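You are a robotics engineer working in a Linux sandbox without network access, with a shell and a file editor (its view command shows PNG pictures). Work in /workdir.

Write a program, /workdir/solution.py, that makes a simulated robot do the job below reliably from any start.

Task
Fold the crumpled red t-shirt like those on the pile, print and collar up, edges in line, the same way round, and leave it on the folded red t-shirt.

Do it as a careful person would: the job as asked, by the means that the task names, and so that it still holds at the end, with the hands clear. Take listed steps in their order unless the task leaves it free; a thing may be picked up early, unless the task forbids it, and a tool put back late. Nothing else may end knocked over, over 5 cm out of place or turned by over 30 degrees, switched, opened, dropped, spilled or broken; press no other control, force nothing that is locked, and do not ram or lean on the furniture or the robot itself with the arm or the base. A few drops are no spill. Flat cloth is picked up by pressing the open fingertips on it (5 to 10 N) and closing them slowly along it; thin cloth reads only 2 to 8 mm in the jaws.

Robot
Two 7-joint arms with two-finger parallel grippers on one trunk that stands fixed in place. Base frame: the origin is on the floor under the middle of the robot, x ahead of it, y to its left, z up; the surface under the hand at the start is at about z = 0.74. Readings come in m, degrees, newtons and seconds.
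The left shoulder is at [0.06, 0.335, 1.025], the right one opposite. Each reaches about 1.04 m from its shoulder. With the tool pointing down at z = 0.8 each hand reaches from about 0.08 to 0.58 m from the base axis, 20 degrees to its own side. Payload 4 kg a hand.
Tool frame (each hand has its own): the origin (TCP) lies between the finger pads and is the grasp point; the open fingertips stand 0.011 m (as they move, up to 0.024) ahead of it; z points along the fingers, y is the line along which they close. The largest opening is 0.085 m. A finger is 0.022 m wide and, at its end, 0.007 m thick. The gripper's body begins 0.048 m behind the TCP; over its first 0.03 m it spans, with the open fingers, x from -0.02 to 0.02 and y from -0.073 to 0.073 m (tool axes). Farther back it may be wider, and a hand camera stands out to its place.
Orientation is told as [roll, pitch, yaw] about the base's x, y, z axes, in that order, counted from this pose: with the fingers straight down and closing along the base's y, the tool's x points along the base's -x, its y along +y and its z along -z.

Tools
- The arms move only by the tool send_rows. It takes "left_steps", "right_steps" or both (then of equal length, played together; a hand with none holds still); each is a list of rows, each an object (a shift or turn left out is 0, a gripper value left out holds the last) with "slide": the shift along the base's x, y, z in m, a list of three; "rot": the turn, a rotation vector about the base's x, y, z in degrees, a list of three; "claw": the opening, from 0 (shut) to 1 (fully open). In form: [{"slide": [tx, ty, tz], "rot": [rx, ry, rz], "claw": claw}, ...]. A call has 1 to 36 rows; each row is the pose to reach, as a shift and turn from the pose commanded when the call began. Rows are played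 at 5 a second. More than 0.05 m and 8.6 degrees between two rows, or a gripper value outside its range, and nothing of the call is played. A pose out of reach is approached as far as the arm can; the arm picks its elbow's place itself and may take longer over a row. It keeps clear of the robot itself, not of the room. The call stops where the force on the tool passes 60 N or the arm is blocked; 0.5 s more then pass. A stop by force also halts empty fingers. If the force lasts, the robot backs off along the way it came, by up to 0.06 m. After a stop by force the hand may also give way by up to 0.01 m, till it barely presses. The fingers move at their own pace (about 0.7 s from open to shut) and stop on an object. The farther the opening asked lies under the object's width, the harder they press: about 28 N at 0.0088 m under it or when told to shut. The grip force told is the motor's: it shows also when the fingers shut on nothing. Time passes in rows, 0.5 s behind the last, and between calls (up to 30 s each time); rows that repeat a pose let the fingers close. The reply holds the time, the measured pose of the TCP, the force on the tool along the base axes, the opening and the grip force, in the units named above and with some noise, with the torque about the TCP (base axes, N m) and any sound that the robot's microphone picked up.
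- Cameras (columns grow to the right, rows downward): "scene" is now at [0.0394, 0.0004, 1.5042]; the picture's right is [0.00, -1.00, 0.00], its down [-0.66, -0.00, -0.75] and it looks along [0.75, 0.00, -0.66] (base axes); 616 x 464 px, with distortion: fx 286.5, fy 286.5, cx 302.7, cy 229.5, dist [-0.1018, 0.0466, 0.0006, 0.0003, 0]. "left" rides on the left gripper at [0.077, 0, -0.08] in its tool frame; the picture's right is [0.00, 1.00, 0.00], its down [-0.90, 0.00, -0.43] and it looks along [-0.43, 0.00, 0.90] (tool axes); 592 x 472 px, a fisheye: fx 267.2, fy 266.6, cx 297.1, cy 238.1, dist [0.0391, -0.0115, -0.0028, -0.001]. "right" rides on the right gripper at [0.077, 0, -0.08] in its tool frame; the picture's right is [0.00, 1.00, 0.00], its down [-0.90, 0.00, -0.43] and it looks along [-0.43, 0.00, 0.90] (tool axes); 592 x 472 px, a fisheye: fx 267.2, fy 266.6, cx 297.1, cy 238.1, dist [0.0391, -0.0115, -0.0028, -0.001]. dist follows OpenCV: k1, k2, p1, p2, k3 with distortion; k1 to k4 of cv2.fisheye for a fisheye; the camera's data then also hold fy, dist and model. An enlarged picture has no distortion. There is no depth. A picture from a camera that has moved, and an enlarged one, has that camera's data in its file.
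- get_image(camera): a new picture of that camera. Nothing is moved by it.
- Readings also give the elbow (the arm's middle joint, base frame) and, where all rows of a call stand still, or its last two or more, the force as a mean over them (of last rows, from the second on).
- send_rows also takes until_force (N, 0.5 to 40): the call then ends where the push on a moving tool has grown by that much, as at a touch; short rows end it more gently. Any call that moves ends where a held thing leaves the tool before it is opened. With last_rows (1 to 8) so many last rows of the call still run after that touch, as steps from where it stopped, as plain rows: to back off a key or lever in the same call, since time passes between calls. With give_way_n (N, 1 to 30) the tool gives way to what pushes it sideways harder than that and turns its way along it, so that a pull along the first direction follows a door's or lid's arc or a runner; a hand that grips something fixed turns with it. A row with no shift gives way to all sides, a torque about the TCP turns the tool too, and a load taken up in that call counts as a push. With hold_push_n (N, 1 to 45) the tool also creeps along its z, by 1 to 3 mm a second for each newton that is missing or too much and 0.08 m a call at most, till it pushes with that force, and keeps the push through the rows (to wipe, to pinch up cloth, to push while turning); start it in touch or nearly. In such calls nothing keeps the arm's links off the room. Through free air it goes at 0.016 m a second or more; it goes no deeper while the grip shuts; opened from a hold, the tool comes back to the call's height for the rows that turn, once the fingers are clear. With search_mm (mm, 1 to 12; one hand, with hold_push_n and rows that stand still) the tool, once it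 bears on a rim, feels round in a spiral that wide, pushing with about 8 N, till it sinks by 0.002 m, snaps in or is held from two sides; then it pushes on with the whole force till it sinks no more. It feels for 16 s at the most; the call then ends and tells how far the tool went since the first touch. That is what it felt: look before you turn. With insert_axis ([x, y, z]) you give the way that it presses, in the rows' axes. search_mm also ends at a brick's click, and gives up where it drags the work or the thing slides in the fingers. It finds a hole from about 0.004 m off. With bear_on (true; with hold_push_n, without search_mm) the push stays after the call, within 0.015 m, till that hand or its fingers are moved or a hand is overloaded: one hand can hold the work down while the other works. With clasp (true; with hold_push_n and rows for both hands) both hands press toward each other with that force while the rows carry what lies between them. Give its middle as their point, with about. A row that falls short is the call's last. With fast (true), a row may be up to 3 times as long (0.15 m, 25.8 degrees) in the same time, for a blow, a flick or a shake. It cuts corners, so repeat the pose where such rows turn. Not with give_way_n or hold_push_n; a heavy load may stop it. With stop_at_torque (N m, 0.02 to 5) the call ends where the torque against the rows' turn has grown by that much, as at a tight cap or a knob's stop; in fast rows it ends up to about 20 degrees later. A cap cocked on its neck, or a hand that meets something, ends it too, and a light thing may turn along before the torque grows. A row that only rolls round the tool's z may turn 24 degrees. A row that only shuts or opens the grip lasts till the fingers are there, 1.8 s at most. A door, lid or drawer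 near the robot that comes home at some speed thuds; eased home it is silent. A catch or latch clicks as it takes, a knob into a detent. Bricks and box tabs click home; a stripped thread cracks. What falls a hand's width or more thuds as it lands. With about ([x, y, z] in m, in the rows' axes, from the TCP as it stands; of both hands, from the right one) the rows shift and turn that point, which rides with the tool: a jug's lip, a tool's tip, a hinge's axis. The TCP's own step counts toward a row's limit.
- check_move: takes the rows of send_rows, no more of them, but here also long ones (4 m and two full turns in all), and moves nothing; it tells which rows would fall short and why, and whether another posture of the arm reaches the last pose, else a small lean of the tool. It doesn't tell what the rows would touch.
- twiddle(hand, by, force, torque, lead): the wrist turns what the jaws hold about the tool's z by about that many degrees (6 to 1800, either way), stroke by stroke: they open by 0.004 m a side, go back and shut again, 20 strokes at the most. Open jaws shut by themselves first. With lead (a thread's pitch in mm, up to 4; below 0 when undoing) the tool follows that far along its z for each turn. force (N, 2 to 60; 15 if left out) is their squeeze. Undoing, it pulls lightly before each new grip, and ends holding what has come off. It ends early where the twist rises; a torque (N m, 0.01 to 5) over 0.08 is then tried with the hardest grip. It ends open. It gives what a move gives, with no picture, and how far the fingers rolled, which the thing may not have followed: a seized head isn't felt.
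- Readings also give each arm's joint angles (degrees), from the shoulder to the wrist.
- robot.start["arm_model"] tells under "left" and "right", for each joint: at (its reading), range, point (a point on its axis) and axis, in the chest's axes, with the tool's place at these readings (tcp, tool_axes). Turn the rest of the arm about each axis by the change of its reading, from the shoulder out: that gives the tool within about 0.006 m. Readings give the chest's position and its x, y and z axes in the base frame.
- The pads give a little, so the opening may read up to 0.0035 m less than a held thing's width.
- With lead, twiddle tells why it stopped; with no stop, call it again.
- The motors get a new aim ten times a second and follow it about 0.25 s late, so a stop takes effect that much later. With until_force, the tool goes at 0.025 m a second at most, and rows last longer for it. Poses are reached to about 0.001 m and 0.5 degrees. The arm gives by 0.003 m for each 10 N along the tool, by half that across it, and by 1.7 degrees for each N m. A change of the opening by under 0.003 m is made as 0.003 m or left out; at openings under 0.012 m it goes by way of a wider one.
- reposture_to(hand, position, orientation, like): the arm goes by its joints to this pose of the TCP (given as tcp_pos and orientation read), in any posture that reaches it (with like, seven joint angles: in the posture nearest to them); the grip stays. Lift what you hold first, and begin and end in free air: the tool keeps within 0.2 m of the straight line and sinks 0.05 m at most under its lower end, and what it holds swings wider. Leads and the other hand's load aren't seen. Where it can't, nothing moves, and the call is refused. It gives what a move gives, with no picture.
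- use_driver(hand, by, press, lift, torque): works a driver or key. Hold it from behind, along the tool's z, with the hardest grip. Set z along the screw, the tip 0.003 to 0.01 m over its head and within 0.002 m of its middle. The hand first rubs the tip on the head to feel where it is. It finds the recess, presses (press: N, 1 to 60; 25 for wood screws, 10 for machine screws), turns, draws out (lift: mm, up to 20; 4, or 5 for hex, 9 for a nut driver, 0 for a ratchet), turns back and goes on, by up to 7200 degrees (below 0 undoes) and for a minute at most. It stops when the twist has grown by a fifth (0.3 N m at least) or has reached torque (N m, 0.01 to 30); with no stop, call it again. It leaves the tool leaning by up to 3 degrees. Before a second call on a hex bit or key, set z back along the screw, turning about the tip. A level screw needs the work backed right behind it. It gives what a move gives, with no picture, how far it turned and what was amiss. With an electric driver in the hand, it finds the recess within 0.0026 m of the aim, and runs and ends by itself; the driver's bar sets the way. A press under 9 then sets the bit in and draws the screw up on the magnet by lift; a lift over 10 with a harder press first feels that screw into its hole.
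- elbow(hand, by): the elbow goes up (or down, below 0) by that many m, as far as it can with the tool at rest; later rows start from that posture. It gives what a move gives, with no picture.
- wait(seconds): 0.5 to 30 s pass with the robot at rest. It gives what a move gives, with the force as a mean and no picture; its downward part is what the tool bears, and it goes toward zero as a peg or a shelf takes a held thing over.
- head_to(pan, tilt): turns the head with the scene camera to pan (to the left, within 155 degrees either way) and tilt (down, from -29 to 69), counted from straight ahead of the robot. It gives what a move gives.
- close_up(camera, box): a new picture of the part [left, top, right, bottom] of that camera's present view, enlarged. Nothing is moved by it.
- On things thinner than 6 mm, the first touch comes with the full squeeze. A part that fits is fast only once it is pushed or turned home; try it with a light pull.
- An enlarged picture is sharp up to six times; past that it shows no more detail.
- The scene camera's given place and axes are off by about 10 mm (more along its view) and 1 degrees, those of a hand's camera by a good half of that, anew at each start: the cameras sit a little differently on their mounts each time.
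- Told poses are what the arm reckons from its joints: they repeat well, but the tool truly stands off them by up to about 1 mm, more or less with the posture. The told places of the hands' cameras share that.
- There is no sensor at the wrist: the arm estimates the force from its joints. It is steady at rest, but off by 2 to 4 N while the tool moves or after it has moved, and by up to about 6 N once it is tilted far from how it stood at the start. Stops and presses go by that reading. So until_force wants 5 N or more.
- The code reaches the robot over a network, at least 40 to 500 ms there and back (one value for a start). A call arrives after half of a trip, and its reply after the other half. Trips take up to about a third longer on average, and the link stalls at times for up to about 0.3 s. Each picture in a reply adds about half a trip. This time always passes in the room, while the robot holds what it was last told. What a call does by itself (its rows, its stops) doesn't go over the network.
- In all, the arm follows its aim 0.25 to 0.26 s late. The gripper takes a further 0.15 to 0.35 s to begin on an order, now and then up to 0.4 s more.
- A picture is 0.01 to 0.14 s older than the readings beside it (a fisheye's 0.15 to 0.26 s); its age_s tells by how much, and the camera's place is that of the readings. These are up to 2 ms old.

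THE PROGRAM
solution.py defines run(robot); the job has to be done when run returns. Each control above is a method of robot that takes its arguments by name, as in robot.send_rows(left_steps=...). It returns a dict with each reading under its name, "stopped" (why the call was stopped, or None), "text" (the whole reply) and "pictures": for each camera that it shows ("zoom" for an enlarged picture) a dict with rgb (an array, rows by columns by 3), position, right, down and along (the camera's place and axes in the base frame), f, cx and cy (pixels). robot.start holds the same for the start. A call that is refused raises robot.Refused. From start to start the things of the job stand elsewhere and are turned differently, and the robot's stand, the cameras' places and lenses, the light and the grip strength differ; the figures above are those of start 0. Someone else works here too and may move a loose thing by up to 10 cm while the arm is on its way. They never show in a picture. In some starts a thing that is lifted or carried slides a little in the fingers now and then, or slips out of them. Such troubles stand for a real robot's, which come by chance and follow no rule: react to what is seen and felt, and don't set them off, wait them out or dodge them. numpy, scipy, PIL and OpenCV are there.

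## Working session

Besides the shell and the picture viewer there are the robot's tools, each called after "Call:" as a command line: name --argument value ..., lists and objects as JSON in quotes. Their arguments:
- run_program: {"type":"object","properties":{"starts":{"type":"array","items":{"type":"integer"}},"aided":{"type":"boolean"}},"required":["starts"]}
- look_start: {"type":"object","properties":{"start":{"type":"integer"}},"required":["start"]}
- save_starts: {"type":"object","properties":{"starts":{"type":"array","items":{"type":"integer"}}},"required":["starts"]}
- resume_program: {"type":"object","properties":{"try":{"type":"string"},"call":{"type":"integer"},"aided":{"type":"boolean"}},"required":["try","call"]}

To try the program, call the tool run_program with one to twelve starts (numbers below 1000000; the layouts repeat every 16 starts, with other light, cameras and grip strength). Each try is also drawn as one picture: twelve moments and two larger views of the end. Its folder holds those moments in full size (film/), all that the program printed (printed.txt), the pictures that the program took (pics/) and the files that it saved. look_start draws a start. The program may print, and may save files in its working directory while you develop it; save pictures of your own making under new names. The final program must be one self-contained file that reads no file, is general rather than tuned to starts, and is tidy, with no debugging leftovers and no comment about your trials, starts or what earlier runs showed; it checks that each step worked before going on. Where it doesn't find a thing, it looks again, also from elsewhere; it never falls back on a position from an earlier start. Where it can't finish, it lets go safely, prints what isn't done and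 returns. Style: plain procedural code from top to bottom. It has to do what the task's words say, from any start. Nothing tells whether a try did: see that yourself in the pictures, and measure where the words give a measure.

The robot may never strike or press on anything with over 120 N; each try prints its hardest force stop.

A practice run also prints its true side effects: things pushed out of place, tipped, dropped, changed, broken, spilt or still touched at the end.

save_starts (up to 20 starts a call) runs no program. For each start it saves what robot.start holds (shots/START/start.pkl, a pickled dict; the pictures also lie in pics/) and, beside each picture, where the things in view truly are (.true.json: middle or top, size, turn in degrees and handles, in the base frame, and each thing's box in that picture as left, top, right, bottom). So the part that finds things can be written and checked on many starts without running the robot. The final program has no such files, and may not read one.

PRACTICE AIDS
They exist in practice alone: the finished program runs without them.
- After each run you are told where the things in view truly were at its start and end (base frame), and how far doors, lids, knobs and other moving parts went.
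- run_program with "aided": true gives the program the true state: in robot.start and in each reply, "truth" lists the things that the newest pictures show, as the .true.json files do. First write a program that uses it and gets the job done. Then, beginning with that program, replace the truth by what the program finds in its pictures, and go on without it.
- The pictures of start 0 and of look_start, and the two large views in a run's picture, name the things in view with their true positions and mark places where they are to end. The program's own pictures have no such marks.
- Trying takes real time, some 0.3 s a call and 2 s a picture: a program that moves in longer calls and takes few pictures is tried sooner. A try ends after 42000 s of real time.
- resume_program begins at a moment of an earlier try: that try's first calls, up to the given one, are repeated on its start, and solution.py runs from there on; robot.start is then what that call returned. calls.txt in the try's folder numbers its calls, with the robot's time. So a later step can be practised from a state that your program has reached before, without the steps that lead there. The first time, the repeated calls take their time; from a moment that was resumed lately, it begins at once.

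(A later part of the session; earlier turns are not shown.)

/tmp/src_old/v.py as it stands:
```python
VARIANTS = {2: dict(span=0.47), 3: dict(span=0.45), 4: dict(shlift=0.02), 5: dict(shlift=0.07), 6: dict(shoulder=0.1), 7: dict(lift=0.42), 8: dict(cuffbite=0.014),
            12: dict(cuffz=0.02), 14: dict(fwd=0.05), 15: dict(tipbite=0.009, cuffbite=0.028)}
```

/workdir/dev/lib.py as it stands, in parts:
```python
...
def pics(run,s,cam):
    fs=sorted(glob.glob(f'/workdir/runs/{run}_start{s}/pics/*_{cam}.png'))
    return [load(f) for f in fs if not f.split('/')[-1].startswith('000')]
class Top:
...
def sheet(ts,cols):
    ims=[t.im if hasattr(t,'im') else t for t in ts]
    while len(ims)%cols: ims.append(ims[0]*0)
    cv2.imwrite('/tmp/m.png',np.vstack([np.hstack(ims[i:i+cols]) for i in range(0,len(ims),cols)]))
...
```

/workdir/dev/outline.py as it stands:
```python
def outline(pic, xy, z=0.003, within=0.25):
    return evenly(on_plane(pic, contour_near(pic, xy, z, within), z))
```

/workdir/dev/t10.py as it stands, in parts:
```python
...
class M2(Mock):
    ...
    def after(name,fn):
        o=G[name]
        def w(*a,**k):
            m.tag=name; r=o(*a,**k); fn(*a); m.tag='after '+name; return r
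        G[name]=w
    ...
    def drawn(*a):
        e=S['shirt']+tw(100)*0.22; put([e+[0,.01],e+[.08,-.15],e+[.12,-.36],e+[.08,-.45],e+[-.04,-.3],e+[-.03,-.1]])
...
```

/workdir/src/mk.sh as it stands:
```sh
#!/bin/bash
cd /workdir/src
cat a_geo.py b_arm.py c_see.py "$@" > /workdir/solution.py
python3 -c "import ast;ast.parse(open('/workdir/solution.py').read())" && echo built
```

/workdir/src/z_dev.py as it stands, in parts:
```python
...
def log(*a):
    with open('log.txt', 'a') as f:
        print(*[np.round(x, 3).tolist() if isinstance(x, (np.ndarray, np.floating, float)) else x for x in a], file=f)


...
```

```bash
cd /workdir/src; cat z_dev.py v.py; cd ../dev; cat t10.py; cat rep2.sh
```

```text
# ================================================================ development only
import time as _time, inspect as _inspect
_T0 = _time.time()


def log(*a):
    with open('log.txt', 'a') as f:
        print(*[np.round(x, 3).tolist() if isinstance(x, (np.ndarray, np.floating, float)) else x for x in a], file=f)


def truth(name='red t-shirt'):
    for t in STATE.get('truth') or []:
        if t['name'] == name:
            return t


def _who():
    return '<'.join(f.function for f in _inspect.stack(0)[2:7] if f.function not in ('move', '_run_code', '<module>', '<listcomp>', 'run'))[:40]


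_play, _picture, _need = play, picture, need


def play(paths, **o):
    if STATE['reply']['t'] > V.get('cap', 420) or _time.time() - _T0 > 14000:
        raise RuntimeError('time cap')
    ok = _play(paths, **o)
    r = STATE['reply']
    s = '[%s] t=%.1f real=%.0f %s' % (_who(), r['t'], _time.time() - _T0, (r.get('stopped') or '')[:90])
    for h in paths:
        m = measured(h, STATE[h][3])
        s += ' | %s %s Fz=%s w=%.4f' % (h[0], ' '.join(['%.3f' % v for v in m[:3]] + ['%.0f' % v for v in m[3:6]]), r[h + '_ft_force'][2], r[h + '_gripper_width']) + ' q=' + ','.join('%.0f' % v for v in r[h + '_joint angles'])
    for line in r['text'].split('\n'):
        if line and not line.startswith(('t:', 'left_', 'right_', 'chest', 'head pan', 'right joints allow', 'left joints allow', 'stopped in')):
            s += '\n     ! ' + line[:300]
    log(s)
    return ok


def picture(camera):
    p = _picture(camera)
    t = truth()
    log('   pic', _who(), camera, 't=%.1f' % STATE['reply']['t'], *(['own', t.get('own_corners'), 'neck', t.get('neck'), 'open', t.get('lies_open'), 'top', t.get('top_z')] if t else []))
    return p


def need(condition, complaint):
    if not condition:
        log('TROUBLE', _who(), complaint)
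    _need(condition, complaint)


_pinch = pinch


def pinch(*a, **k):
    try:
        _pinch(*a, **k)
    except Missed:
        log('TROUBLE missed', _who())
        raise


class _Spy:
    def __init__(self, robot):
        self._r = robot

    def __getattr__(self, name):
        f = getattr(self._r, name)
        if name == 'reposture_to':
            def h(**k):
                try:
                    r = f(**k)
                except Exception as e:
                    log('REPOSTURE refused', str(e)[:200])
                    raise
                log('REPOSTURE', k['hand'], 't=%.1f' % r['t'], np.round(STATE['reply'][k['hand'] + '_joint angles']), np.round(r[k['hand'] + '_joint angles']), r.get('stopped'))
                return r
            return h
        if name not in ('get_image', 'close_up'):
            return f

        def g(**k):
            r = f(**k)
            STATE['truth'] = r.get('truth')
            return r
        return g


_run = run


def run(robot):
    import traceback
    try:
        _run(_Spy(robot))
    except Exception as e:
        log(traceback.format_exc())
        print('CRASH', repr(e)[:100])


def note(*a):
    log('NOTE', *a)


_run2 = run


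def run(robot):
    if 'VARIANTS' in globals():
        k = int(round(sum(robot.start['left_joint angles']) * 10)) % len(VARIANTS)
        V.update(VARIANTS[k])
        log('NOTE variant', VARIANTS[k])
    _run2(robot)

VARIANTS = [dict(redo=1, cap=640), dict(redo=1, cap=640, press=0.0015, shake=1)]
from mock import *
os.makedirs('/tmp/mk',exist_ok=True); os.chdir('/tmp/mk')
RED=(150,55,55)
class M2(Mock):
    def reposture_to(s,hand,position,orientation,like):
        s.r=dict(s.r); s.q[hand],e=kin.ik(hand,np.array(position),Rotation.from_euler('xyz',orientation,degrees=True),like)
        s.r[hand+'_joint angles']=s.q[hand].tolist(); return s.r
    def get_image(s,camera):
        keep=s.r; r=Mock.get_image(s,camera); s.r=keep
        return {'pictures':r['pictures']}
for n in [int(a) for a in sys.argv[1:]] or (1,3,4,5,8,0,9,12,13):
    g=runpy.run_path('/workdir/solution.py'); G=g['run'].__globals__
    m=M2(n); T=m.start['truth']; px,py,_=T[0]['top']; c=np.array(T[1]['centre'][:2]); tw=G['toward']; f=tw(T[0]['yaw']+90); l=G['left_of'](f)
    def rect(c,f,a,b): l=G['left_of'](f); return np.array([c+f*a*i/2+l*b*j/2 for i,j in((1,1),(1,-1),(-1,-1),(-1,1))])
    P=np.array([px,py]); e=px-0.25
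    base=[(np.array([[e-0.18,-0.6],[e,-0.6],[e,0.9],[e-0.18,0.9]]),0,(200,200,210)),(rect(P,f,0.22,0.18),0.054,RED),(rect(P-f*0.03,f,0.1,0.09),0.054,(220,220,220))]
    d=G['unit'](np.array(T[1]['own_corners'][3][:2])-c)
    def put(p,z=0.005): m.polys=base+[(np.array(p),z,RED)]
    put([c+tw(G['heading'](d)+a)*r for a,r in ((-10,.135),(10,.135),(50,.09),(120,.1),(180,.11),(240,.1),(300,.09))])
    def after(name,fn):
        o=G[name]
        def w(*a,**k):
            m.tag=name; r=o(*a,**k); fn(*a); m.tag='after '+name; return r
        G[name]=w
    S=G['STATE']
    def drawn(*a):
        e=S['shirt']+tw(100)*0.22; put([e+[0,.01],e+[.08,-.15],e+[.12,-.36],e+[.08,-.45],e+[-.04,-.3],e+[-.03,-.1]])
    after('draw_out',drawn)
    after('spread',lambda *a: put(S['place']+[0.03,0]+np.array([[0,0.24],[.06,.22],[.07,.155],[.34,.155],[.35,-.155],[.07,-.155],[.06,-.22],[0,-.24]])))
    half=[(0.44,0.155),(0.187,0.157),(0.186,0.2),(0.109,0.2),(0.051,0.135),(0,0.052),(0.02,0.025)]
    sides={}
    def show(): put(S['place']+np.array(sides[1]+[(a,-b) for a,b in sides[-1][::-1]]),0.003)
    def flat(*a): sides[1]=list(half); sides[-1]=list(half); show()
    after('hang',flat)
    def flipped(hand,*a):
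        s=G['SIDE'][hand]
        sides[s]=[(0.44,0.08),(0.385,0.15),(0.29,0.09),(0.02,0.085)]+half[-2:] if len(sides[s])==7 else [(0.44,0.076),(0.02,0.085)]+half[-2:]
        show()
    after('flip',flipped)
    o=G['carry_out']
    def co(ways,*a,o=o,**k):
        o(ways,*a,**k)
        if len(ways)==2 and len(ways['left'])==10: put(rect(S['place']+[0.11,0],tw(0),0.215,0.18),0.012)
    G['carry_out']=co
    after('deliver',lambda *a: put(rect(P,f,0.22,0.18),0.065) or m.polys.append((rect(P-f*0.03,f,0.1,0.09),0.065,(220,220,220))))
    print('start',n); open('log.txt','w').close()
    g['run'](m); print('  t',round(m.r['t']),'calls',m.n); os.rename('log.txt',f'log{n}.txt')
#!/bin/bash
# rep2.sh RUN starts: one line a start
r=$1; shift
for s in "$@"; do echo "== $s $(python3 - /workdir/runs/${r}_start$s/log.txt <<'P'
import sys,re
o=[]
for l in open(sys.argv[1]):
    l=l.strip()
    if l.startswith('NOTE variant'): o.append(l[13:])
    elif l.startswith('NOTE state'): o.append('S%d%s'%(l.count("'")//2,'H' if 'hem True' in l else ''))
    elif l.startswith('NOTE flat'): o.append('FLAT'+''.join(re.findall(r'\[.*?\]',l)[1:]).replace(' ','').replace('0.','.'))
    elif l.startswith('NOTE flip'): w=l.split(); o.append(w[2][0]+w[3][0].upper()+(w[4] if w[2]=='sleeve' else w[5][:-1])[1:])
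    elif l.startswith('NOTE packet'): o.append('PACKET'+'x'.join(l.split()[-2:]))
    elif l.startswith('NOTE strip'): o.append('STRIP')
    elif l.startswith('NOTE final'): o.append('FINAL'+l[11:].replace(' ','').replace('0.','.'))
    elif l.startswith('TROUBLE'): o.append('!'+l[8:60]+'!')
    elif 'stopped' in l: o.append('STOP')
print(' '.join(o)[:int(__import__('os').environ.get('N',520))])
P
)"; done
```

```bash
cd /workdir/dev; cat mock.py | head -80
```

```text
"""Kinematic stand-in: checks row limits, reach and clearance with the local arm model."""
import sys, json, pickle, numpy as np, runpy, os
from scipy.spatial.transform import Rotation
sys.path.insert(0,'/workdir/dev')
import kin
def spheres(h,q):
    P,A,pts,ax=kin.fk(h,q,True)
    x,y,z=A.T; W=P-0.3095*z
    out=[]
    def seg(a,b,r,name,n=6):
        for t in np.linspace(0,1,n): out.append((a+(b-a)*t,r,name))
    seg(pts[1],pts[3],0.055,'upper'); seg(pts[3],W,0.05,'fore'); seg(W,P-0.11*z,0.047,'wrist')
    seg(P-0.065*z-0.045*y,P-0.065*z+0.045*y,0.024,'link',4); seg(P-0.04*z,P+0.012*z,0.016,'finger',3)
    seg(P+0.077*x-0.09*z-0.03*y,P+0.077*x-0.09*z+0.03*y,0.025,'cam',3)
    return np.array([o[0] for o in out]),np.array([o[1] for o in out]),[o[2] for o in out]
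class Mock:
    class Refused(Exception): pass
    def __init__(s,n,truth_fn=None):
        s.start=pickle.load(open(f'/workdir/shots/{n}/start.pkl','rb'))
        s.start['truth']=json.load(open(f'/workdir/shots/{n}/pics/000_scene.true.json'))['things']
        s.r=dict(s.start); s.tf=truth_fn; s.n=0; s.tag=''; s.polys=[]; s.err=np.array([0.004,-0.003,0.005,0.006,-0.005,0.007])
        s.R={h:Rotation.from_euler('xyz',s.r[h+'_orientation'],degrees=True) for h in('left','right')}
        s.P={h:np.array(s.r[h+'_tcp_pos']) for h in s.R}
        s.q={h:np.array(s.r[h+'_joint angles']) for h in s.R}
    def send_rows(s,**k):
        s.r=dict(s.r); s.r['text']=''; s.n+=1
        f=3 if k.get('fast') else 1
        hands=[h for h in s.R if k.get(h+'_steps')]
        n=len(k[hands[0]+'_steps']); assert n<=36 and all(len(k[h+'_steps'])==n for h in hands)
        P0,R0=dict(s.P),dict(s.R); notes={}
        def note(key,val,msg):
            if val>notes.get(key,(0,))[0]: notes[key]=(val,msg)
        for i in range(n):
            for h in hands:
                row=k[h+'_steps'][i]
                p1=P0[h]+row.get('slide',[0,0,0]); r1=Rotation.from_rotvec(row.get('rot',[0,0,0]),degrees=True)*R0[h]
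                assert np.linalg.norm(p1-s.P[h])<=0.05*f and np.degrees((r1*s.R[h].inv()).magnitude())<=8.6*f,(s.n,h,i)
                s.P[h],s.R[h]=p1,r1
                s.q[h],e=kin.ik(h,p1,r1,s.q[h])
                note('s'+h,e-0.004,f'SHORT {h} row {i} by {e:.3f} at {p1.round(3)} q={s.q[h].round()}')
                note('j'+h,abs(s.q[h][6])-160,f'J7 {h} row {i} q={s.q[h].round()}')
                if 'claw' in row: s.r[h+'_gripper_width']=max(0.004,row['claw']*0.085)
            a,b=spheres('left',s.q['left']),spheres('right',s.q['right'])
            D=np.linalg.norm(a[0][:,None]-b[0][None],axis=2)-a[1][:,None]-b[1][None]
            ia,ib=np.unravel_index(D.argmin(),D.shape)
            note('c',0.025-D.min(),f'CLOSE row {i} {D.min():.3f} {a[2][ia]}-{b[2][ib]}')
            for h,sp in (('left',a),('right',b)):
                z=np.array([p[2]-r-0.74 if nm!='finger' else 1 for p,r,nm in zip(*sp)])
                note('t'+h,0.015-z.min(),f'LOW {h} row {i} {z.min():.3f} {sp[2][z.argmin()]}')
        for v,msg in notes.values(): print('   call',s.n,s.tag,msg)
        for h in hands:
            s.r[h+'_tcp_pos']=s.P[h].tolist(); s.r[h+'_orientation']=s.R[h].as_euler('xyz',degrees=True).tolist(); s.r[h+'_joint angles']=s.q[h].tolist()
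        s.r['t']+=0.2*n+0.8
        return s.r
    def head_to(s,**k): return s.r
    def close_up(s,**k): return s.r
    def get_image(s,camera):
        import cam, cv2
        pic=dict(s.start['pictures'][camera])
        if camera!='scene':
            p0=s.start['pictures'][camera]; R0=Rotation.from_euler('xyz',s.start[camera+'_orientation'],degrees=True); D=s.R[camera]*R0.inv()
            for k in ('right','down','along'): pic[k]=D.apply(p0[k])
            pic['position']=s.P[camera]+D.apply(p0['position']-np.array(s.start[camera+'_tcp_pos']))
        ax=np.array([pic['right'],pic['down'],pic['along']]); n=Rotation.from_rotvec(s.err[3:]).as_matrix()@ax
        true=dict(pic,right=n[0],down=n[1],along=n[2],position=pic['position']+s.err[:3]@ax)
        im=np.zeros_like(pic['rgb']); im[:]=(80,92,85)
        for poly,z,col in s.polys:
            L=np.vstack([np.linspace(a,b,20) for a,b in zip(poly,np.roll(poly,-1,0))])
            uv=cam.project(true,np.c_[L,np.full(len(L),0.74+z)])
            cv2.fillPoly(im,[np.clip(uv*16,-1e6,1e6).round().astype(np.int32)],col,cv2.LINE_AA,4)
        pic['rgb']=im; s.r=dict(s.r,pictures={camera:pic})
        return s.r
def tagged(G,m):
    play=G['play']
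    def p(paths,tag='',**kw):
        m.tag=tag; return play(paths,tag=tag,**kw)
    G['play']=p
```

```bash
cd /workdir/dev; sed -i "s/max(0.004,row\['claw'\]\*0.085)/max(0.007,row['claw']*0.085)/" mock.py
python3 - <<'P'
s=open('t10.py').read()
s=s.replace("len(ways['left'])==10","len(ways['left'])==7")
s=s.replace("0.18),0.065) or","0.18),0.085) or").replace("0.09),0.065,(220","0.09),0.085,(220")
s=s.replace("    print('start',n)","    after('take_back',drawn)\n    print('start',n)")
s=s.replace("    def drawn(*a):","    def drawn(*a):")
open('t10.py','w').write(s)
P
cd ../src; ./mk.sh d_grip.py e_job.py v.py z_dev.py; cd ../dev; time python3 t10.py 0 5 8 12 2>&1 | tail -60
```

```text
built
start 0
trying again: test
the shirt lies folded on the pile
  t 328 calls 125
start 5
trying again: test
the shirt lies folded on the pile
  t 326 calls 125
start 8
trying again: test
the shirt lies folded on the pile
  t 326 calls 125
start 12
trying again: test
the shirt lies folded on the pile
  t 325 calls 125
real	0m28.285s
user	0m27.207s
sys	0m0.624s
```

Call:
run_program --starts '[145,146,147,148,149,150,151,152,153,154,155,160]'

```text
start 145: the program ran to its end; ended at 642 s after 218 calls; force stops 0; side effects: kids tee is still touched; picture: runs/032_start145/film.png
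truly, at the start (base frame, m): red pile top [0.516, 0.32, 0.794], turned -90.0 degrees; red t-shirt middle [0.579, -0.314, 0.766], its own corners (two of the hem, then the upper outer ends) [[0.578, -0.333, 0.741], [0.622, -0.283, 0.741], [0.65, -0.251, 0.745], [0.529, -0.399, 0.741]], the middle of its top edge [0.688, -0.278, 0.741], 24% lying open; folded red t-shirt middle [0.511, 0.315, 0.783], turned -89.0 degrees; folded red t-shirt middle [0.521, 0.319, 0.762], turned -91.0 degrees; shirt board middle [0.516, 0.32, 0.746], turned -90.0 degrees
truly, at the end (base frame, m): red pile top [0.516, 0.32, 0.794], turned -90.0 degrees; red t-shirt middle [0.582, -0.154, 0.748], its own corners (two of the hem, then the upper outer ends) [[0.778, -0.153, 0.772], [0.769, -0.21, 0.768], [0.47, -0.218, 0.766], [0.454, -0.129, 0.75]], the middle of its top edge [0.394, -0.131, 0.744], 49% lying open
trying again: test
CRASH RuntimeError('time cap')

start 146: the program ran to its end; ended at 642 s after 228 calls; force stops 0; side effects: none; picture: runs/032_start146/film.png
truly, at the start (base frame, m): red pile top [0.516, 0.32, 0.794], turned -90.0 degrees; red t-shirt middle [0.544, -0.339, 0.766], its own corners (two of the hem, then the upper outer ends) [[0.545, -0.358, 0.741], [0.583, -0.303, 0.741], [0.606, -0.268, 0.745], [0.505, -0.43, 0.741]], the middle of its top edge [0.648, -0.29, 0.741], 24% lying open; folded red t-shirt middle [0.511, 0.316, 0.783], turned -89.0 degrees; folded red t-shirt middle [0.521, 0.32, 0.762], turned -91.0 degrees; shirt board middle [0.516, 0.32, 0.746], turned -90.0 degrees
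truly, at the end (base frame, m): red pile top [0.516, 0.32, 0.794], turned -90.0 degrees; red t-shirt middle [0.5, -0.109, 0.754], its own corners (two of the hem, then the upper outer ends) [[0.405, -0.101, 0.744], [0.418, -0.13, 0.746], [0.501, -0.177, 0.75], [0.479, -0.086, 0.756]], the middle of its top edge [0.391, -0.11, 0.743], 26% lying open; folded red t-shirt middle [0.511, 0.315, 0.783], turned -89.0 degrees; folded red t-shirt middle [0.521, 0.319, 0.762], turned -91.0 degrees; shirt board middle [0.516, 0.32, 0.746], turned -90.0 degrees
trying again: test
trying again: the tips are too near each other for two hands
trying again: the shirt slipped
CRASH RuntimeError('time cap')

start 147: the program ran to its end; ended at 640 s after 225 calls; force stops 0; side effects: none; picture: runs/032_start147/film.png
truly, at the start (base frame, m): red pile top [0.516, 0.32, 0.794], turned -90.0 degrees; red t-shirt middle [0.516, -0.38, 0.766], its own corners (two of the hem, then the upper outer ends) [[0.506, -0.396, 0.741], [0.569, -0.374, 0.741], [0.608, -0.359, 0.745], [0.431, -0.431, 0.741]], the middle of its top edge [0.629, -0.401, 0.741], 24% lying open; folded red t-shirt middle [0.511, 0.315, 0.783], turned -89.0 degrees; folded red t-shirt middle [0.521, 0.319, 0.762], turned -91.0 degrees; shirt board middle [0.516, 0.32, 0.746], turned -90.0 degrees
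truly, at the end (base frame, m): red pile top [0.516, 0.321, 0.794], turned -90.0 degrees; red t-shirt middle [0.506, 0.319, 0.808], its own corners (two of the hem, then the upper outer ends) [[0.59, 0.367, 0.798], [0.576, 0.265, 0.799], [0.533, 0.277, 0.818], [0.553, 0.396, 0.814]], the middle of its top edge [0.625, 0.308, 0.794], 28% lying open; folded red t-shirt middle [0.511, 0.316, 0.783], turned -89.0 degrees; folded red t-shirt middle [0.521, 0.32, 0.762], turned -91.0 degrees; shirt board middle [0.516, 0.32, 0.746], turned -90.0 degrees
trying again: test
the shirt lies folded on the pile

start 148: the program ran to its end; ended at 559 s after 207 calls; force stops 0; side effects: none; picture: runs/032_start148/film.png
truly, at the start (base frame, m): red pile top [0.565, 0.364, 0.794], turned -92.0 degrees; red t-shirt middle [0.601, -0.26, 0.766], its own corners (two of the hem, then the upper outer ends) [[0.597, -0.279, 0.741], [0.649, -0.237, 0.741], [0.682, -0.21, 0.745], [0.538, -0.336, 0.741]], the middle of its top edge [0.715, -0.244, 0.741], 24% lying open; folded red t-shirt middle [0.56, 0.36, 0.783], turned -90.0 degrees; folded red t-shirt middle [0.57, 0.362, 0.762], turned -93.0 degrees; shirt board middle [0.565, 0.364, 0.746], turned -92.0 degrees
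truly, at the end (base frame, m): red pile top [0.565, 0.365, 0.794], turned -91.0 degrees; red t-shirt middle [0.554, 0.362, 0.808], its own corners (two of the hem, then the upper outer ends) [[0.643, 0.425, 0.798], [0.638, 0.323, 0.805], [0.589, 0.315, 0.807], [0.582, 0.393, 0.812]], the middle of its top edge [0.663, 0.355, 0.798], 28% lying open; folded red t-shirt middle [0.559, 0.36, 0.783], turned -90.0 degrees; folded red t-shirt middle [0.57, 0.363, 0.762], turned -93.0 degrees; shirt board middle [0.565, 0.364, 0.746], turned -91.0 degrees
trying again: test
the shirt lies folded on the pile

start 149: the program ran to its end; ended at 626 s after 210 calls; force stops 0; side effects: none; picture: runs/032_start149/film.png
truly, at the start (base frame, m): red pile top [0.516, 0.52, 0.794], turned -90.0 degrees; red t-shirt middle [0.533, -0.163, 0.766], its own corners (two of the hem, then the upper outer ends) [[0.531, -0.182, 0.741], [0.578, -0.134, 0.741], [0.608, -0.104, 0.745], [0.479, -0.245, 0.741]], the middle of its top edge [0.644, -0.133, 0.741], 24% lying open; folded red t-shirt middle [0.511, 0.516, 0.783], turned -89.0 degrees; folded red t-shirt middle [0.521, 0.52, 0.762], turned -91.0 degrees; shirt board middle [0.516, 0.52, 0.746], turned -90.0 degrees
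truly, at the end (base frame, m): red pile top [0.516, 0.521, 0.794], turned -90.0 degrees; red t-shirt middle [0.513, 0.516, 0.807], its own corners (two of the hem, then the upper outer ends) [[0.591, 0.553, 0.804], [0.59, 0.455, 0.808], [0.558, 0.463, 0.816], [0.549, 0.548, 0.802]], the middle of its top edge [0.623, 0.512, 0.794], 28% lying open; folded red t-shirt middle [0.511, 0.517, 0.783], turned -88.0 degrees; folded red t-shirt middle [0.521, 0.52, 0.762], turned -91.0 degrees; shirt board middle [0.516, 0.521, 0.746], turned -90.0 degrees
trying again: test
the shirt lies folded on the pile

start 150: the program ran to its end; ended at 642 s after 210 calls; force stops 0; side effects: kids tee is still touched; picture: runs/032_start150/film.png
truly, at the start (base frame, m): red pile top [0.516, 0.32, 0.794], turned -90.0 degrees; red t-shirt middle [0.559, -0.315, 0.766], its own corners (two of the hem, then the upper outer ends) [[0.547, -0.33, 0.741], [0.613, -0.317, 0.741], [0.654, -0.309, 0.745], [0.468, -0.353, 0.741]], the middle of its top edge [0.668, -0.354, 0.741], 24% lying open; folded red t-shirt middle [0.511, 0.315, 0.783], turned -89.0 degrees; folded red t-shirt middle [0.521, 0.319, 0.762], turned -91.0 degrees; shirt board middle [0.516, 0.32, 0.746], turned -90.0 degrees
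truly, at the end (base frame, m): red pile top [0.516, 0.32, 0.794], turned -90.0 degrees; red t-shirt middle [0.312, -0.11, 1.006], its own corners (two of the hem, then the upper outer ends) [[0.306, 0.042, 1.204], [0.301, -0.275, 1.211], [0.336, -0.283, 0.865], [0.332, 0.063, 0.88]], the middle of its top edge [0.332, -0.101, 0.813], 13% lying open
trying again: test
trying again: the shirt slipped
CRASH RuntimeError('time cap')

start 151: the program ran to its end; ended at 525 s after 205 calls; force stops 0; side effects: none; picture: runs/032_start151/film.png
truly, at the start (base frame, m): red pile top [0.566, 0.37, 0.794], turned -90.0 degrees; red t-shirt middle [0.526, -0.3, 0.766], its own corners (two of the hem, then the upper outer ends) [[0.523, -0.318, 0.741], [0.572, -0.272, 0.741], [0.602, -0.243, 0.745], [0.469, -0.38, 0.741]], the middle of its top edge [0.638, -0.273, 0.741], 24% lying open; folded red t-shirt middle [0.561, 0.365, 0.783], turned -89.0 degrees; folded red t-shirt middle [0.571, 0.369, 0.762], turned -91.0 degrees; shirt board middle [0.566, 0.37, 0.746], turned -90.0 degrees
truly, at the end (base frame, m): red pile top [0.566, 0.37, 0.794], turned -90.0 degrees; red t-shirt middle [0.555, 0.37, 0.809], its own corners (two of the hem, then the upper outer ends) [[0.647, 0.405, 0.799], [0.624, 0.331, 0.804], [0.608, 0.352, 0.807], [0.562, 0.42, 0.815]], the middle of its top edge [0.67, 0.365, 0.795], 26% lying open; folded red t-shirt middle [0.561, 0.365, 0.783], turned -89.0 degrees; folded red t-shirt middle [0.571, 0.369, 0.762], turned -91.0 degrees; shirt board middle [0.566, 0.37, 0.746], turned -90.0 degrees
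trying again: test
the shirt lies folded on the pile

start 152: the program ran to its end; ended at 643 s after 229 calls; force stops 0; side effects: none; picture: runs/032_start152/film.png
truly, at the start (base frame, m): red pile top [0.615, 0.34, 0.794], turned -98.0 degrees; red t-shirt middle [0.588, -0.369, 0.766], its own corners (two of the hem, then the upper outer ends) [[0.582, -0.387, 0.741], [0.639, -0.352, 0.741], [0.674, -0.33, 0.745], [0.516, -0.437, 0.741]], the middle of its top edge [0.703, -0.367, 0.741], 24% lying open; folded red t-shirt middle [0.609, 0.337, 0.783], turned -97.0 degrees; folded red t-shirt middle [0.619, 0.333, 0.762], turned -99.0 degrees; shirt board middle [0.615, 0.34, 0.746], turned -98.0 degrees
truly, at the end (base frame, m): red pile top [0.615, 0.341, 0.794], turned -98.0 degrees; red t-shirt middle [0.592, -0.076, 0.748], its own corners (two of the hem, then the upper outer ends) [[0.778, 0.073, 0.742], [0.806, -0.086, 0.757], [0.517, -0.136, 0.769], [0.459, -0.046, 0.746]], the middle of its top edge [0.396, -0.084, 0.742], 55% lying open; folded red t-shirt middle [0.609, 0.337, 0.783], turned -97.0 degrees; folded red t-shirt middle [0.619, 0.333, 0.762], turned -99.0 degrees; shirt board middle [0.615, 0.34, 0.746], turned -98.0 degrees
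trying again: test
trying again: the shirt slipped
CRASH RuntimeError('time cap')

start 153: the program ran to its end; ended at 608 s after 229 calls; force stops 0; side effects: none; picture: runs/032_start153/film.png
truly, at the start (base frame, m): red pile top [0.515, 0.288, 0.794], turned -93.0 degrees; red t-shirt middle [0.527, -0.272, 0.766], its own corners (two of the hem, then the upper outer ends) [[0.524, -0.29, 0.741], [0.575, -0.247, 0.741], [0.607, -0.22, 0.745], [0.466, -0.349, 0.741]], the middle of its top edge [0.641, -0.252, 0.741], 24% lying open; folded red t-shirt middle [0.51, 0.284, 0.783], turned -92.0 degrees; folded red t-shirt middle [0.52, 0.285, 0.762], turned -94.0 degrees; shirt board middle [0.515, 0.288, 0.746], turned -93.0 degrees
truly, at the end (base frame, m): red pile top [0.515, 0.288, 0.794], turned -93.0 degrees; red t-shirt middle [0.505, 0.285, 0.809], its own corners (two of the hem, then the upper outer ends) [[0.581, 0.315, 0.803], [0.564, 0.261, 0.812], [0.528, 0.241, 0.814], [0.564, 0.308, 0.825]], the middle of its top edge [0.623, 0.274, 0.795], 28% lying open; folded red t-shirt middle [0.51, 0.284, 0.783], turned -92.0 degrees; folded red t-shirt middle [0.52, 0.285, 0.762], turned -94.0 degrees; shirt board middle [0.515, 0.288, 0.746], turned -93.0 degrees
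trying again: test
the shirt lies folded on the pile

start 154: the program ran to its end; ended at 545 s after 206 calls; force stops 0; side effects: none; picture: runs/032_start154/film.png
truly, at the start (base frame, m): red pile top [0.516, 0.37, 0.794], turned -90.0 degrees; red t-shirt middle [0.534, -0.335, 0.766], its own corners (two of the hem, then the upper outer ends) [[0.524, -0.351, 0.741], [0.587, -0.329, 0.741], [0.626, -0.314, 0.745], [0.449, -0.386, 0.741]], the middle of its top edge [0.647, -0.356, 0.741], 24% lying open; folded red t-shirt middle [0.511, 0.365, 0.783], turned -89.0 degrees; folded red t-shirt middle [0.521, 0.369, 0.762], turned -91.0 degrees; shirt board middle [0.516, 0.37, 0.746], turned -90.0 degrees
truly, at the end (base frame, m): red pile top [0.516, 0.371, 0.794], turned -90.0 degrees; red t-shirt middle [0.5, 0.372, 0.807], its own corners (two of the hem, then the upper outer ends) [[0.586, 0.416, 0.8], [0.592, 0.333, 0.801], [0.556, 0.345, 0.806], [0.507, 0.441, 0.805]], the middle of its top edge [0.608, 0.386, 0.795], 27% lying open; folded red t-shirt middle [0.511, 0.366, 0.783], turned -88.0 degrees; folded red t-shirt middle [0.521, 0.37, 0.762], turned -91.0 degrees; shirt board middle [0.516, 0.37, 0.746], turned -90.0 degrees
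trying again: test
the shirt lies folded on the pile

start 155: the program ran to its end; ended at 494 s after 196 calls; force stops 0; side effects: none; picture: runs/032_start155/film.png
truly, at the start (base frame, m): red pile top [0.516, 0.52, 0.794], turned -90.0 degrees; red t-shirt middle [0.573, -0.181, 0.766], its own corners (two of the hem, then the upper outer ends) [[0.565, -0.198, 0.741], [0.625, -0.169, 0.741], [0.663, -0.151, 0.745], [0.494, -0.24, 0.741]], the middle of its top edge [0.688, -0.191, 0.741], 24% lying open; folded red t-shirt middle [0.511, 0.515, 0.783], turned -89.0 degrees; folded red t-shirt middle [0.521, 0.519, 0.762], turned -91.0 degrees; shirt board middle [0.516, 0.52, 0.746], turned -90.0 degrees
truly, at the end (base frame, m): red pile top [0.515, 0.52, 0.794], turned -90.0 degrees; red t-shirt middle [0.505, 0.518, 0.805], its own corners (two of the hem, then the upper outer ends) [[0.572, 0.579, 0.807], [0.597, 0.472, 0.805], [0.565, 0.523, 0.804], [0.516, 0.551, 0.805]], the middle of its top edge [0.624, 0.53, 0.794], 31% lying open; folded red t-shirt middle [0.51, 0.515, 0.783], turned -89.0 degrees; folded red t-shirt middle [0.521, 0.519, 0.762], turned -91.0 degrees; shirt board middle [0.516, 0.52, 0.746], turned -90.0 degrees
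trying again: test
the shirt lies folded on the pile

start 160: the program ran to its end; ended at 568 s after 217 calls; force stops 0; side effects: none; picture: runs/032_start160/film.png
truly, at the start (base frame, m): red pile top [0.666, 0.37, 0.794], turned -90.0 degrees; red t-shirt middle [0.628, -0.26, 0.766], its own corners (two of the hem, then the upper outer ends) [[0.62, -0.277, 0.741], [0.679, -0.247, 0.741], [0.717, -0.228, 0.745], [0.55, -0.321, 0.741]], the middle of its top edge [0.742, -0.267, 0.741], 24% lying open
truly, at the end (base frame, m): red pile top [0.666, 0.371, 0.794], turned -90.0 degrees; red t-shirt middle [0.668, 0.363, 0.808], its own corners (two of the hem, then the upper outer ends) [[0.749, 0.422, 0.799], [0.747, 0.296, 0.801], [0.703, 0.339, 0.807], [0.702, 0.412, 0.814]], the middle of its top edge [0.78, 0.352, 0.786], 28% lying open; folded red t-shirt middle [0.66, 0.366, 0.783], turned -89.0 degrees; folded red t-shirt middle [0.671, 0.37, 0.762], turned -91.0 degrees; shirt board middle [0.666, 0.37, 0.746], turned -90.0 degrees
trying again: test
the shirt lies folded on the pile
```

```bash
cd /workdir/dev; N=1300 ./rep2.sh 032 145 146 147 148 149 150 151 152 153 154 155 160
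```

```text
== 145 {'redo': 1, 'cap': 640} S0 S1 S2H S2H S3H FLAT[.434,.427,.424][.311,.312,.316][.189,.187] sR.17 sR.088 cR.163 cR.072 sL.19 sL.078 cL.149 cL.057 STRIP PACKET0.209x0.186 FINAL[.012,-.01,.002,.002]print.202[-.008,-.001]thick.034 S0 S1 S2 S3 S4 S1 S2 S3H S4 S1 S2 S3H S4H FLAT[.424,.416,.417][.312,.311,.31][.188,.182] sR.167 sR.086 cR.156 cR.071 sL.189 sL.092 cL.112 cL.043 STRIP !missed fold_hem! STRIP
== 146 {'redo': 1, 'cap': 640} S0 S1 S2H S2H S3H FLAT[.425,.424,.428][.318,.318,.318][.204,.193] sR.182 sR.085 cR.142 cR.061 sL.199 sL.08 cL.129 !missed flip<fold_corner<fold_sides! cL.127 cL.062 STRIP PACKET0.212x0.175 FINAL[.013,.007,-.006,.005]print.206[-.007,-.005]thick.041 S0 S1 S2 S3 !spread<lay_flat the tips are too near each other for! S0 S1 S2 S3 S4H !hang<lay_flat the shirt slipped! !carry_out<put_down<lay_flat the cloth did not go the! S0 S1 S2H S3H FLAT[.425,.414,.416][.306,.307,.309][.195,.17] S4H FLAT[.424,.417,.412][.308,.309,.31][.198,.177] sR.179 sR.087 cR.151 cR.062 sL.196 sL.078 cL.138 cL.045 STRIP
== 147 {'redo': 1, 'cap': 640, 'press': 0.0015, 'shake': 1} S0 S1 S2H S2H S3H FLAT[.418,.42,.425][.314,.314,.314][.189,.195] sR.177 sR.079 cR.129 cR.069 sL.187 sL.082 cL.107 STRIP PACKET0.221x0.188 FINAL[.012,-.001,.014,.009]print.196[.0,-.006]thick.035 S0 S1 S2 S3 S4 S1 S2 S3 S1 S2 S3H S4H FLAT[.421,.419,.42][.307,.308,.312][.172,.202] sR.2 sR.087 cR.123 cR.049 sL.168 sL.081 cL.157 cL.043 STRIP PACKET0.216x0.183 FINAL[.01,-.003,.003,.011]print.205[-.007,-.008]thick.036
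== 148 {'redo': 1, 'cap': 640} S0 S1 S2H S2H S3H FLAT[.429,.425,.423][.316,.315,.313][.2,.188] sR.189 sR.083 cR.152 cR.07 sL.196 sL.089 cL.103 STRIP PACKET0.215x0.182 FINAL[.007,-.001,.011,.014]print.185[-.014,-.008]thick.033 S0 S1 S2 S3 S4 S1 S2 S3H S4H FLAT[.427,.426,.422][.313,.312,.306][.202,.196] sR.176 sR.088 cR.146 cR.056 sL.2 sL.078 cL.152 !missed flip<fold_corner<fold_sides! cL.148 cL.047 STRIP PACKET0.211x0.177 FINAL[.003,-.001,.01,.004]print.186[-.016,.002]thick.038
== 149 {'redo': 1, 'cap': 640, 'press': 0.0015, 'shake': 1} S0 S1 S2H S2H S3H FLAT[.42,.424,.424][.319,.317,.312][.202,.197] sR.194 sR.082 cR.148 cR.05 sL.202 sL.084 cL.118 cL.004 STRIP PACKET0.215x0.17 FINAL[.009,-.005,.011,-.006]print.211[-.008,.012]thick.034 S0 S1 S2 S3H S4 S1 S2 S3H S4H FLAT[.416,.412,.406][.317,.316,.316][.196,.19] sR.19 sR.079 cR.138 cR.045 sL.176 sL.104 cL.168 cL.058 STRIP PACKET0.21x0.184 FINAL[.006,-.008,.007,.007]print.207[-.012,-.007]thick.032
== 150 {'redo': 1, 'cap': 640} S0 S1 S2H S2H S3H FLAT[.425,.416,.419][.313,.312,.309][.185,.191] sR.174 sR.079 cR.151 cR.079 sL.181 sL.083 cL.148 cL.05 STRIP PACKET0.206x0.176 FINAL[-.003,.002,.007,-.003]print.201[-.023,.0]thick.036 S0 S1 S2 S3 S4 S1 S2 STOP !spread<lay_flat the shirt slipped! S1 S2 S3 S1 S2 S3H S4 S1 S2 S3H
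== 151 {'redo': 1, 'cap': 640} S0 S1 S2H S2H S3H FLAT[.421,.418,.421][.31,.31,.309][.194,.179] sR.181 sR.087 cR.144 cR.064 sL.197 sL.079 cL.148 cL.06 STRIP PACKET0.21x0.179 FINAL[.006,.001,.004,.004]print.203[-.014,.001]thick.038 S0 S1 S2 S3 S4 S1 S2H S3H FLAT[.418,.417,.421][.317,.315,.312][.194,.199] sR.184 sR.082 cR.148 cR.076 sL.174 sL.076 cL.149 cL.051 STRIP PACKET0.208x0.174 FINAL[.007,.004,-.004,-.001]print.21[-.01,.004]thick.038
== 152 {'redo': 1, 'cap': 640, 'press': 0.0015, 'shake': 1} S0 S1 S2H S2H S3H FLAT[.432,.433,.432][.318,.317,.318][.2,.194] sR.186 sR.083 cR.155 cR.057 sL.194 sL.08 cL.091 STRIP PACKET0.211x0.178 FINAL[.014,-.003,.013,.014]print.194[-.004,-.008]thick.033 S0 S1 S1 S2 STOP !spread<lay_flat the shirt slipped! S1 S2 S3 S1 S2 S3 S4H S5 S1 S2 S3H S4H FLAT[.416,.413,.418][.313,.31,.304][.193,.183] sR.174 sR.085 cR.143 cR.058 sL.166 sL.088 cL.156
== 153 {'redo': 1, 'cap': 640, 'press': 0.0015, 'shake': 1} S0 S1 S2H S2H S3H FLAT[.429,.425,.425][.318,.316,.316][.183,.194] sR.174 sR.08 cR.155 cR.076 sL.181 sL.083 cL.143 cL.056 STRIP PACKET0.213x0.177 FINAL[.01,.002,.005,.001]print.219[-.01,-.008]thick.036 S0 S1 S2 S1 S2 S3 S4H S5 S1 S2 S3H S4H FLAT[.415,.414,.422][.313,.314,.307][.183,.192] sR.186 sR.088 cR.146 cR.069 sL.162 sL.086 cL.158 cL.059 STRIP PACKET0.216x0.184 FINAL[.007,-.0,.003,.003]print.217[-.004,-.007]thick.039
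== 154 {'redo': 1, 'cap': 640} S0 S1 S2H S2H S3H FLAT[.43,.431,.431][.317,.318,.316][.209,.194] sR.186 sR.079 cR.15 cR.048 sL.21 sL.086 cL.107 STRIP PACKET0.212x0.189 FINAL[.012,-.002,.02,.009]print.182[-.012,-.004]thick.032 S0 S1 S2 S3 S4 S1 S2 S3H S4H FLAT[.423,.424,.421][.314,.314,.313][.185,.195] sR.178 sR.082 cR.154 cR.058 sL.179 sL.086 cL.15 cL.041 STRIP PACKET0.209x0.181 FINAL[-.002,.003,.013,-.003]print.184[-.022,.004]thick.033
== 155 {'redo': 1, 'cap': 640, 'press': 0.0015, 'shake': 1} S0 S1 S2H S2H S3H FLAT[.427,.429,.428][.314,.315,.318][.195,.179] sR.168 sR.084 cR.152 cR.048 sL.193 sL.076 cL.128 cL.049 STRIP PACKET0.211x0.179 FINAL[.005,-.002,.001,.006]print.2[-.01,-.004]thick.038 S0 !missed draw_out<lay_flat! S0 S1 S1 S2H S3H FLAT[.409,.415,.429][.303,.305,.31][.193,.169] S4H FLAT[.407,.415,.425][.306,.308,.312][.205,.18] sR.182 sR.088 cR.151 cR.054 sL.197 sL.085 cL.15 cL.057 STRIP PACKET0.21x0.199 FINAL[.011,.003,.012,.015]print.177[-.007,-.0]thick.031
== 160 {'redo': 1, 'cap': 640} S0 S1 S2H S2H S3H FLAT[.422,.423,.421][.314,.314,.315][.196,.19] sR.187 sR.083 cR.133 cR.041 sL.194 sL.089 cL.133 cL.06 STRIP PACKET0.214x0.184 FINAL[.012,-.01,.004,.012]print.21[-.003,-.002]thick.034 S0 S1 S2 S3H S4 S1 S2 S3H S4H FLAT[.42,.419,.415][.319,.317,.307][.195,.196] sR.196 sR.083 cR.149 cR.035 sL.184 sL.088 cL.152 !missed flip<fold_corner<fold_sides! cL.14 cL.044 STRIP PACKET0.211x0.182 FINAL[.011,-.011,.004,.013]print.22[.001,-.012]thick.034
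```

```bash
cd /workdir/dev; cat seq.py; ls ../runs/032_start147/pics | head -8; grep -n "pic " ../runs/032_start147/log.txt | cut -c1-90 | head -40; grep -h -A2 "stopped\|STOP" ../runs/032_start150/log.txt ../runs/032_start152/log.txt | cut -c1-400; grep -B3 -A3 "TROUBLE" ../runs/032_start146/log.txt | cut -c1-330 | tail -40
```

```text
"""seq.py RUN size W cols starts idxs [cam]: top views round the shirt."""
exec(open('/workdir/dev/lib.py').read())
import re
run,size,W,cols=sys.argv[1],float(sys.argv[2]),int(sys.argv[3]),int(sys.argv[4]); ts=[]
cam=sys.argv[7] if len(sys.argv)>7 else 'right'
for s in sys.argv[5].split(','):
    P=pics(run,s,cam)
    own=[eval(re.search(r'own (.*) neck',l).group(1)) if ' own ' in l else None for l in open(f'/workdir/runs/{run}_start{s}/log.txt') if l.startswith('   pic') and f' {cam} t=' in l]
    for i in map(int,sys.argv[6].split(',')):
        if not -len(P)<=i<len(P): ts.append(np.zeros((W,W,3),np.uint8)); continue
        p=P[i]; z=0.065 if cam=='left' and size<0.4 else 0.005
        try:
            sh=outline(p,p['position'][:2]-[0.05,0],z,0.35); c=(sh.max(0)+sh.min(0))/2
        except Trouble: c=p['position'][:2]
        t=Top(p,c,size,W,z); cv2.putText(t.im,'%.2f,%.2f'%tuple(c),(W-85,12),0,0.42,(0,255,255),1)
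        if len(own)==len(P) and own[i]:
            for q,col in zip(own[i],((255,0,0),(255,0,0),(0,255,0),(0,255,255))): t.dot(q,col,2)
        ts.append(t)
sheet(ts,cols)
000_left.json
000_left.png
000_right.json
000_right.png
000_scene.json
000_scene.png
005_scene.json
005_scene.png
4:   pic find_shirts scene t=6.0
6:   pic view<choose_place right t=9.2
9:   pic view<look<lay_flat right t=10.5
16:   pic view<look<lay_flat right t=29.5
25:   pic view<look<lay_flat right t=57.9
28:   pic view<calibrate<lay_flat right t=60.7
30:   pic view<calibrate<lay_flat right t=63.1
32:   pic view<calibrate<lay_flat right t=64.7
35:   pic view<look<lay_flat right t=66.5
43:   pic view<look<lay_flat right t=87.3
47:   pic view<calibrate left t=90.6
49:   pic view<calibrate left t=92.9
51:   pic view<calibrate left t=95.1
54:   pic view<calibrate right t=97.9
57:   pic view<calibrate right t=103.7
59:   pic view<calibrate right t=106.0
62:   pic view<look<fold_sides right t=108.6
68:   pic view<look<fold_sides right t=120.1
75:   pic view<look<fold_sides right t=133.0
83:   pic view<look<fold_sides right t=148.8
92:   pic view<look<fold_hem right t=165.6
94:   pic view<pile_from_above<measure_pile left t=167.7
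96:   pic view<pile_from_above<measure_pile left t=170.0
99:   pic view<look<deliver right t=172.2
106:   pic view<pile_from_above<faults_on_pile left t=197.2
109:   pic view<pile_from_above<faults_on_pile left t=202.0
116:   pic find_shirts scene t=224.3
118:   pic view<look<lay_flat right t=228.3
126:   pic view<look<lay_flat right t=253.6
134:   pic view<look<lay_flat right t=273.3
142:   pic view<look<lay_flat right t=298.5
150:   pic view<look<lay_flat right t=327.8
157:   pic view<look<lay_flat right t=355.0
165:   pic view<look<lay_flat right t=376.1
173:   pic view<look<lay_flat right t=398.1
181:   pic view<look<lay_flat right t=428.0
190:   pic view<look<lay_flat right t=456.1
198:   pic view<look<lay_flat right t=477.8
207:   pic view<look<lay_flat right t=503.1
211:   pic view<calibrate left t=506.5
[spread<lay_flat] t=388.9 real=7258 stopped in row 16 (left hand): the held thing left the tool; the commanded pose is now the | l 0.624 0.109 0.383 90 6 -15 Fz=0.1 w=0.0000 q=21,35,18,43,-24,95,-102 | r 0.624 -0.344 0.384 90 7 13 Fz=-0.8 w=0.0048 q=-30,40,-55,45,21,97,79
TROUBLE spread<lay_flat the shirt slipped
[make_room<put_down<lay_flat] t=391.5 real=7320  | l 0.460 0.451 0.280 -0 0 0 Fz=-1.0 w=0.0359 q=-62,33,-75,87,32,84,-14
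--
[spread<lay_flat] t=317.2 real=5534 stopped in row 16 (left hand): the held thing left the tool; the commanded pose is now the | l 0.592 0.121 0.375 85 2 -15 Fz=0.7 w=0.0000 q=15,33,4,47,-16,96,-99 | r 0.578 -0.313 0.376 90 3 14 Fz=-0.3 w=0.0041 q=-35,42,-75,54,30,100,67
TROUBLE spread<lay_flat the shirt slipped
[make_room<put_down<lay_flat] t=319.6 real=5597  | l 0.459 0.451 0.279 -0 0 0 Fz=0.3 w=0.0360 q=-63,35,-79,87,34,86,-16
[pinch<pinch<flip<fold_corner] t=156.8 real=1841  | l 0.751 0.026 0.087 -3 14 -1 Fz=1.6 w=0.0364 q=36,64,33,42,-27,66,-12
[pinch<pinch<flip<fold_corner] t=159.6 real=1889  | l 0.748 0.011 0.006 -3 14 -1 Fz=-0.1 w=0.0008 q=37,70,33,44,-29,59,-13
[pinch<pinch<flip<fold_corner] t=163.3 real=1955  | l 0.749 0.034 0.099 -3 14 -1 Fz=0.5 w=0.0508 q=35,62,32,43,-26,67,-11
TROUBLE missed flip<fold_corner<fold_sides
[view<look<fold_sides] t=166.5 real=1957  | r 0.600 -0.069 0.280 0 -0 0 Fz=-1.5 w=0.0852 q=34,43,24,44,-16,95,-18 | l 0.460 0.450 0.280 -0 0 -0 Fz=0.1 w=0.0360 q=14,18,42,90,-12,77,30
   pic view<look<fold_sides right t=166.5
NOTE flip corner left [0.386, 0.127] -9.843
--
   pic view<look<lay_flat right t=337.5
NOTE state ['draw', 'spread', 'spread'] wide True hem False collar False print 0.0 at pile False
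NOTE tips [0.621, -0.207] [0.379, -0.332] 0.271
TROUBLE spread<lay_flat the tips are too near each other for two hands
[view<look<lay_flat] t=339.6 real=5283  | r 0.475 -0.128 0.280 0 -0 0 Fz=-1.2 w=0.0852 q=21,22,-8,80,3,78,-28 | l 0.460 0.449 0.280 -0 0 -0 Fz=-0.3 w=0.0355 q=-14,15,4,89,-1,76,18
   pic view<look<lay_flat right t=339.6
NOTE state [] wide True hem False collar False print 0.0 at pile False
--
[pinch<pinch<hang<lay_flat] t=444.0 real=7272  | l 0.439 -0.027 0.004 -218 -0 0 Fz=0.4 w=0.0036 q=9,75,-76,89,74,77,125 | r 0.653 -0.196 0.003 141 -0 0 Fz=-0.2 w=0.0029 q=-0,60,-28,68,29,59,111
[hang<lay_flat] t=447.1 real=7357  | l 0.474 0.036 0.364 -258 0 -15 Fz=-0.8 w=0.0036 q=-0,65,-128,67,74,117,175 | r 0.514 -0.223 0.401 96 0 18 Fz=-1.6 w=0.0029 q=-19,23,-34,62,-5,94,84
     ! left hand out of reach, approached as far as the arm can: row 10 (row 10: joint 6, 7 at its end (1 is at the shoulder); short by 0.04 m and 6.0 degrees)
TROUBLE hang<lay_flat the shirt slipped
[carry_out<put_down<lay_flat] t=448.1 real=7378  | l 0.477 0.036 0.363 -257 0 -15 Fz=0.2 w=0.0036 q=-0,65,-127,67,74,117,176 | r 0.553 -0.220 0.401 96 3 18 Fz=-0.6 w=0.0029 q=-16,27,-33,57,-3,94,83
     ! left hand out of reach, approached as far as the arm can: row 1 (row 1: joint 6, 7 at its end (1 is at the shoulder); short by 0.036 m and 1.0 degrees)
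TROUBLE carry_out<put_down<lay_flat the cloth did not go the whole way
[put_down<lay_flat] t=450.9 real=7440  | l 0.476 0.036 0.369 -257 1 -16 Fz=-2.7 w=0.0295 q=-1,64,-128,66,74,117,176 | r 0.553 -0.221 0.422 96 3 18 Fz=-1.2 w=0.0300 q=-15,27,-33,52,-3,98,82
     ! left hand out of reach, approached as far as the arm can: row 7 (row 7: joint 6, 7 at its end (1 is at the shoulder); short by 0.016 m and 0.0 degrees)
[view<look<lay_flat] t=455.1 real=7443  | r 0.591 -0.085 0.280 0 0 0 Fz=-0.4 w=0.0848 q=22,40,-6,49,4,91,-27 | l 0.460 0.450 0.280 -0 0 -0 Fz=-0.6 w=0.0355 q=-21,16,-6,88,1,76,16
```

```bash
cd /workdir/dev; cat > fin.py <<'P'
"""fin.py RUN starts [W cols]: top views of the pile after each delivery."""
exec(open('/workdir/dev/lib.py').read())
run=sys.argv[1]; ts=[]; W=int(sys.argv[3]) if len(sys.argv)>3 else 330; cols=int(sys.argv[4]) if len(sys.argv)>4 else 6
for s in sys.argv[2].split(','):
    P=pics(run,s,'left')
    L=[l for l in open(f'/workdir/runs/{run}_start{s}/log.txt') if l.startswith('   pic') and ' left t=' in l]
    idx=[i for i,l in enumerate(L) if 'faults' in l and (i==0 or 'faults' not in L[i-1])]
    P=P[len(P)-len(L):]
    for n,i in enumerate(idx):
        p=P[i]; sh=outline(p,p['position'][:2]-[0.05,0],0.075,0.35); c=(sh.max(0)+sh.min(0))/2
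        t=Top(p,c,0.3,W,0.075); cv2.putText(t.im,f'{s}.{n}',(W-85,12),0,0.42,(0,255,255),1); ts.append(t)
sheet(ts,cols)
P
python3 fin.py 032 145,146,147,148,149,150,151,152,153,154,155,160 330 5
```

```text
(no output)
```

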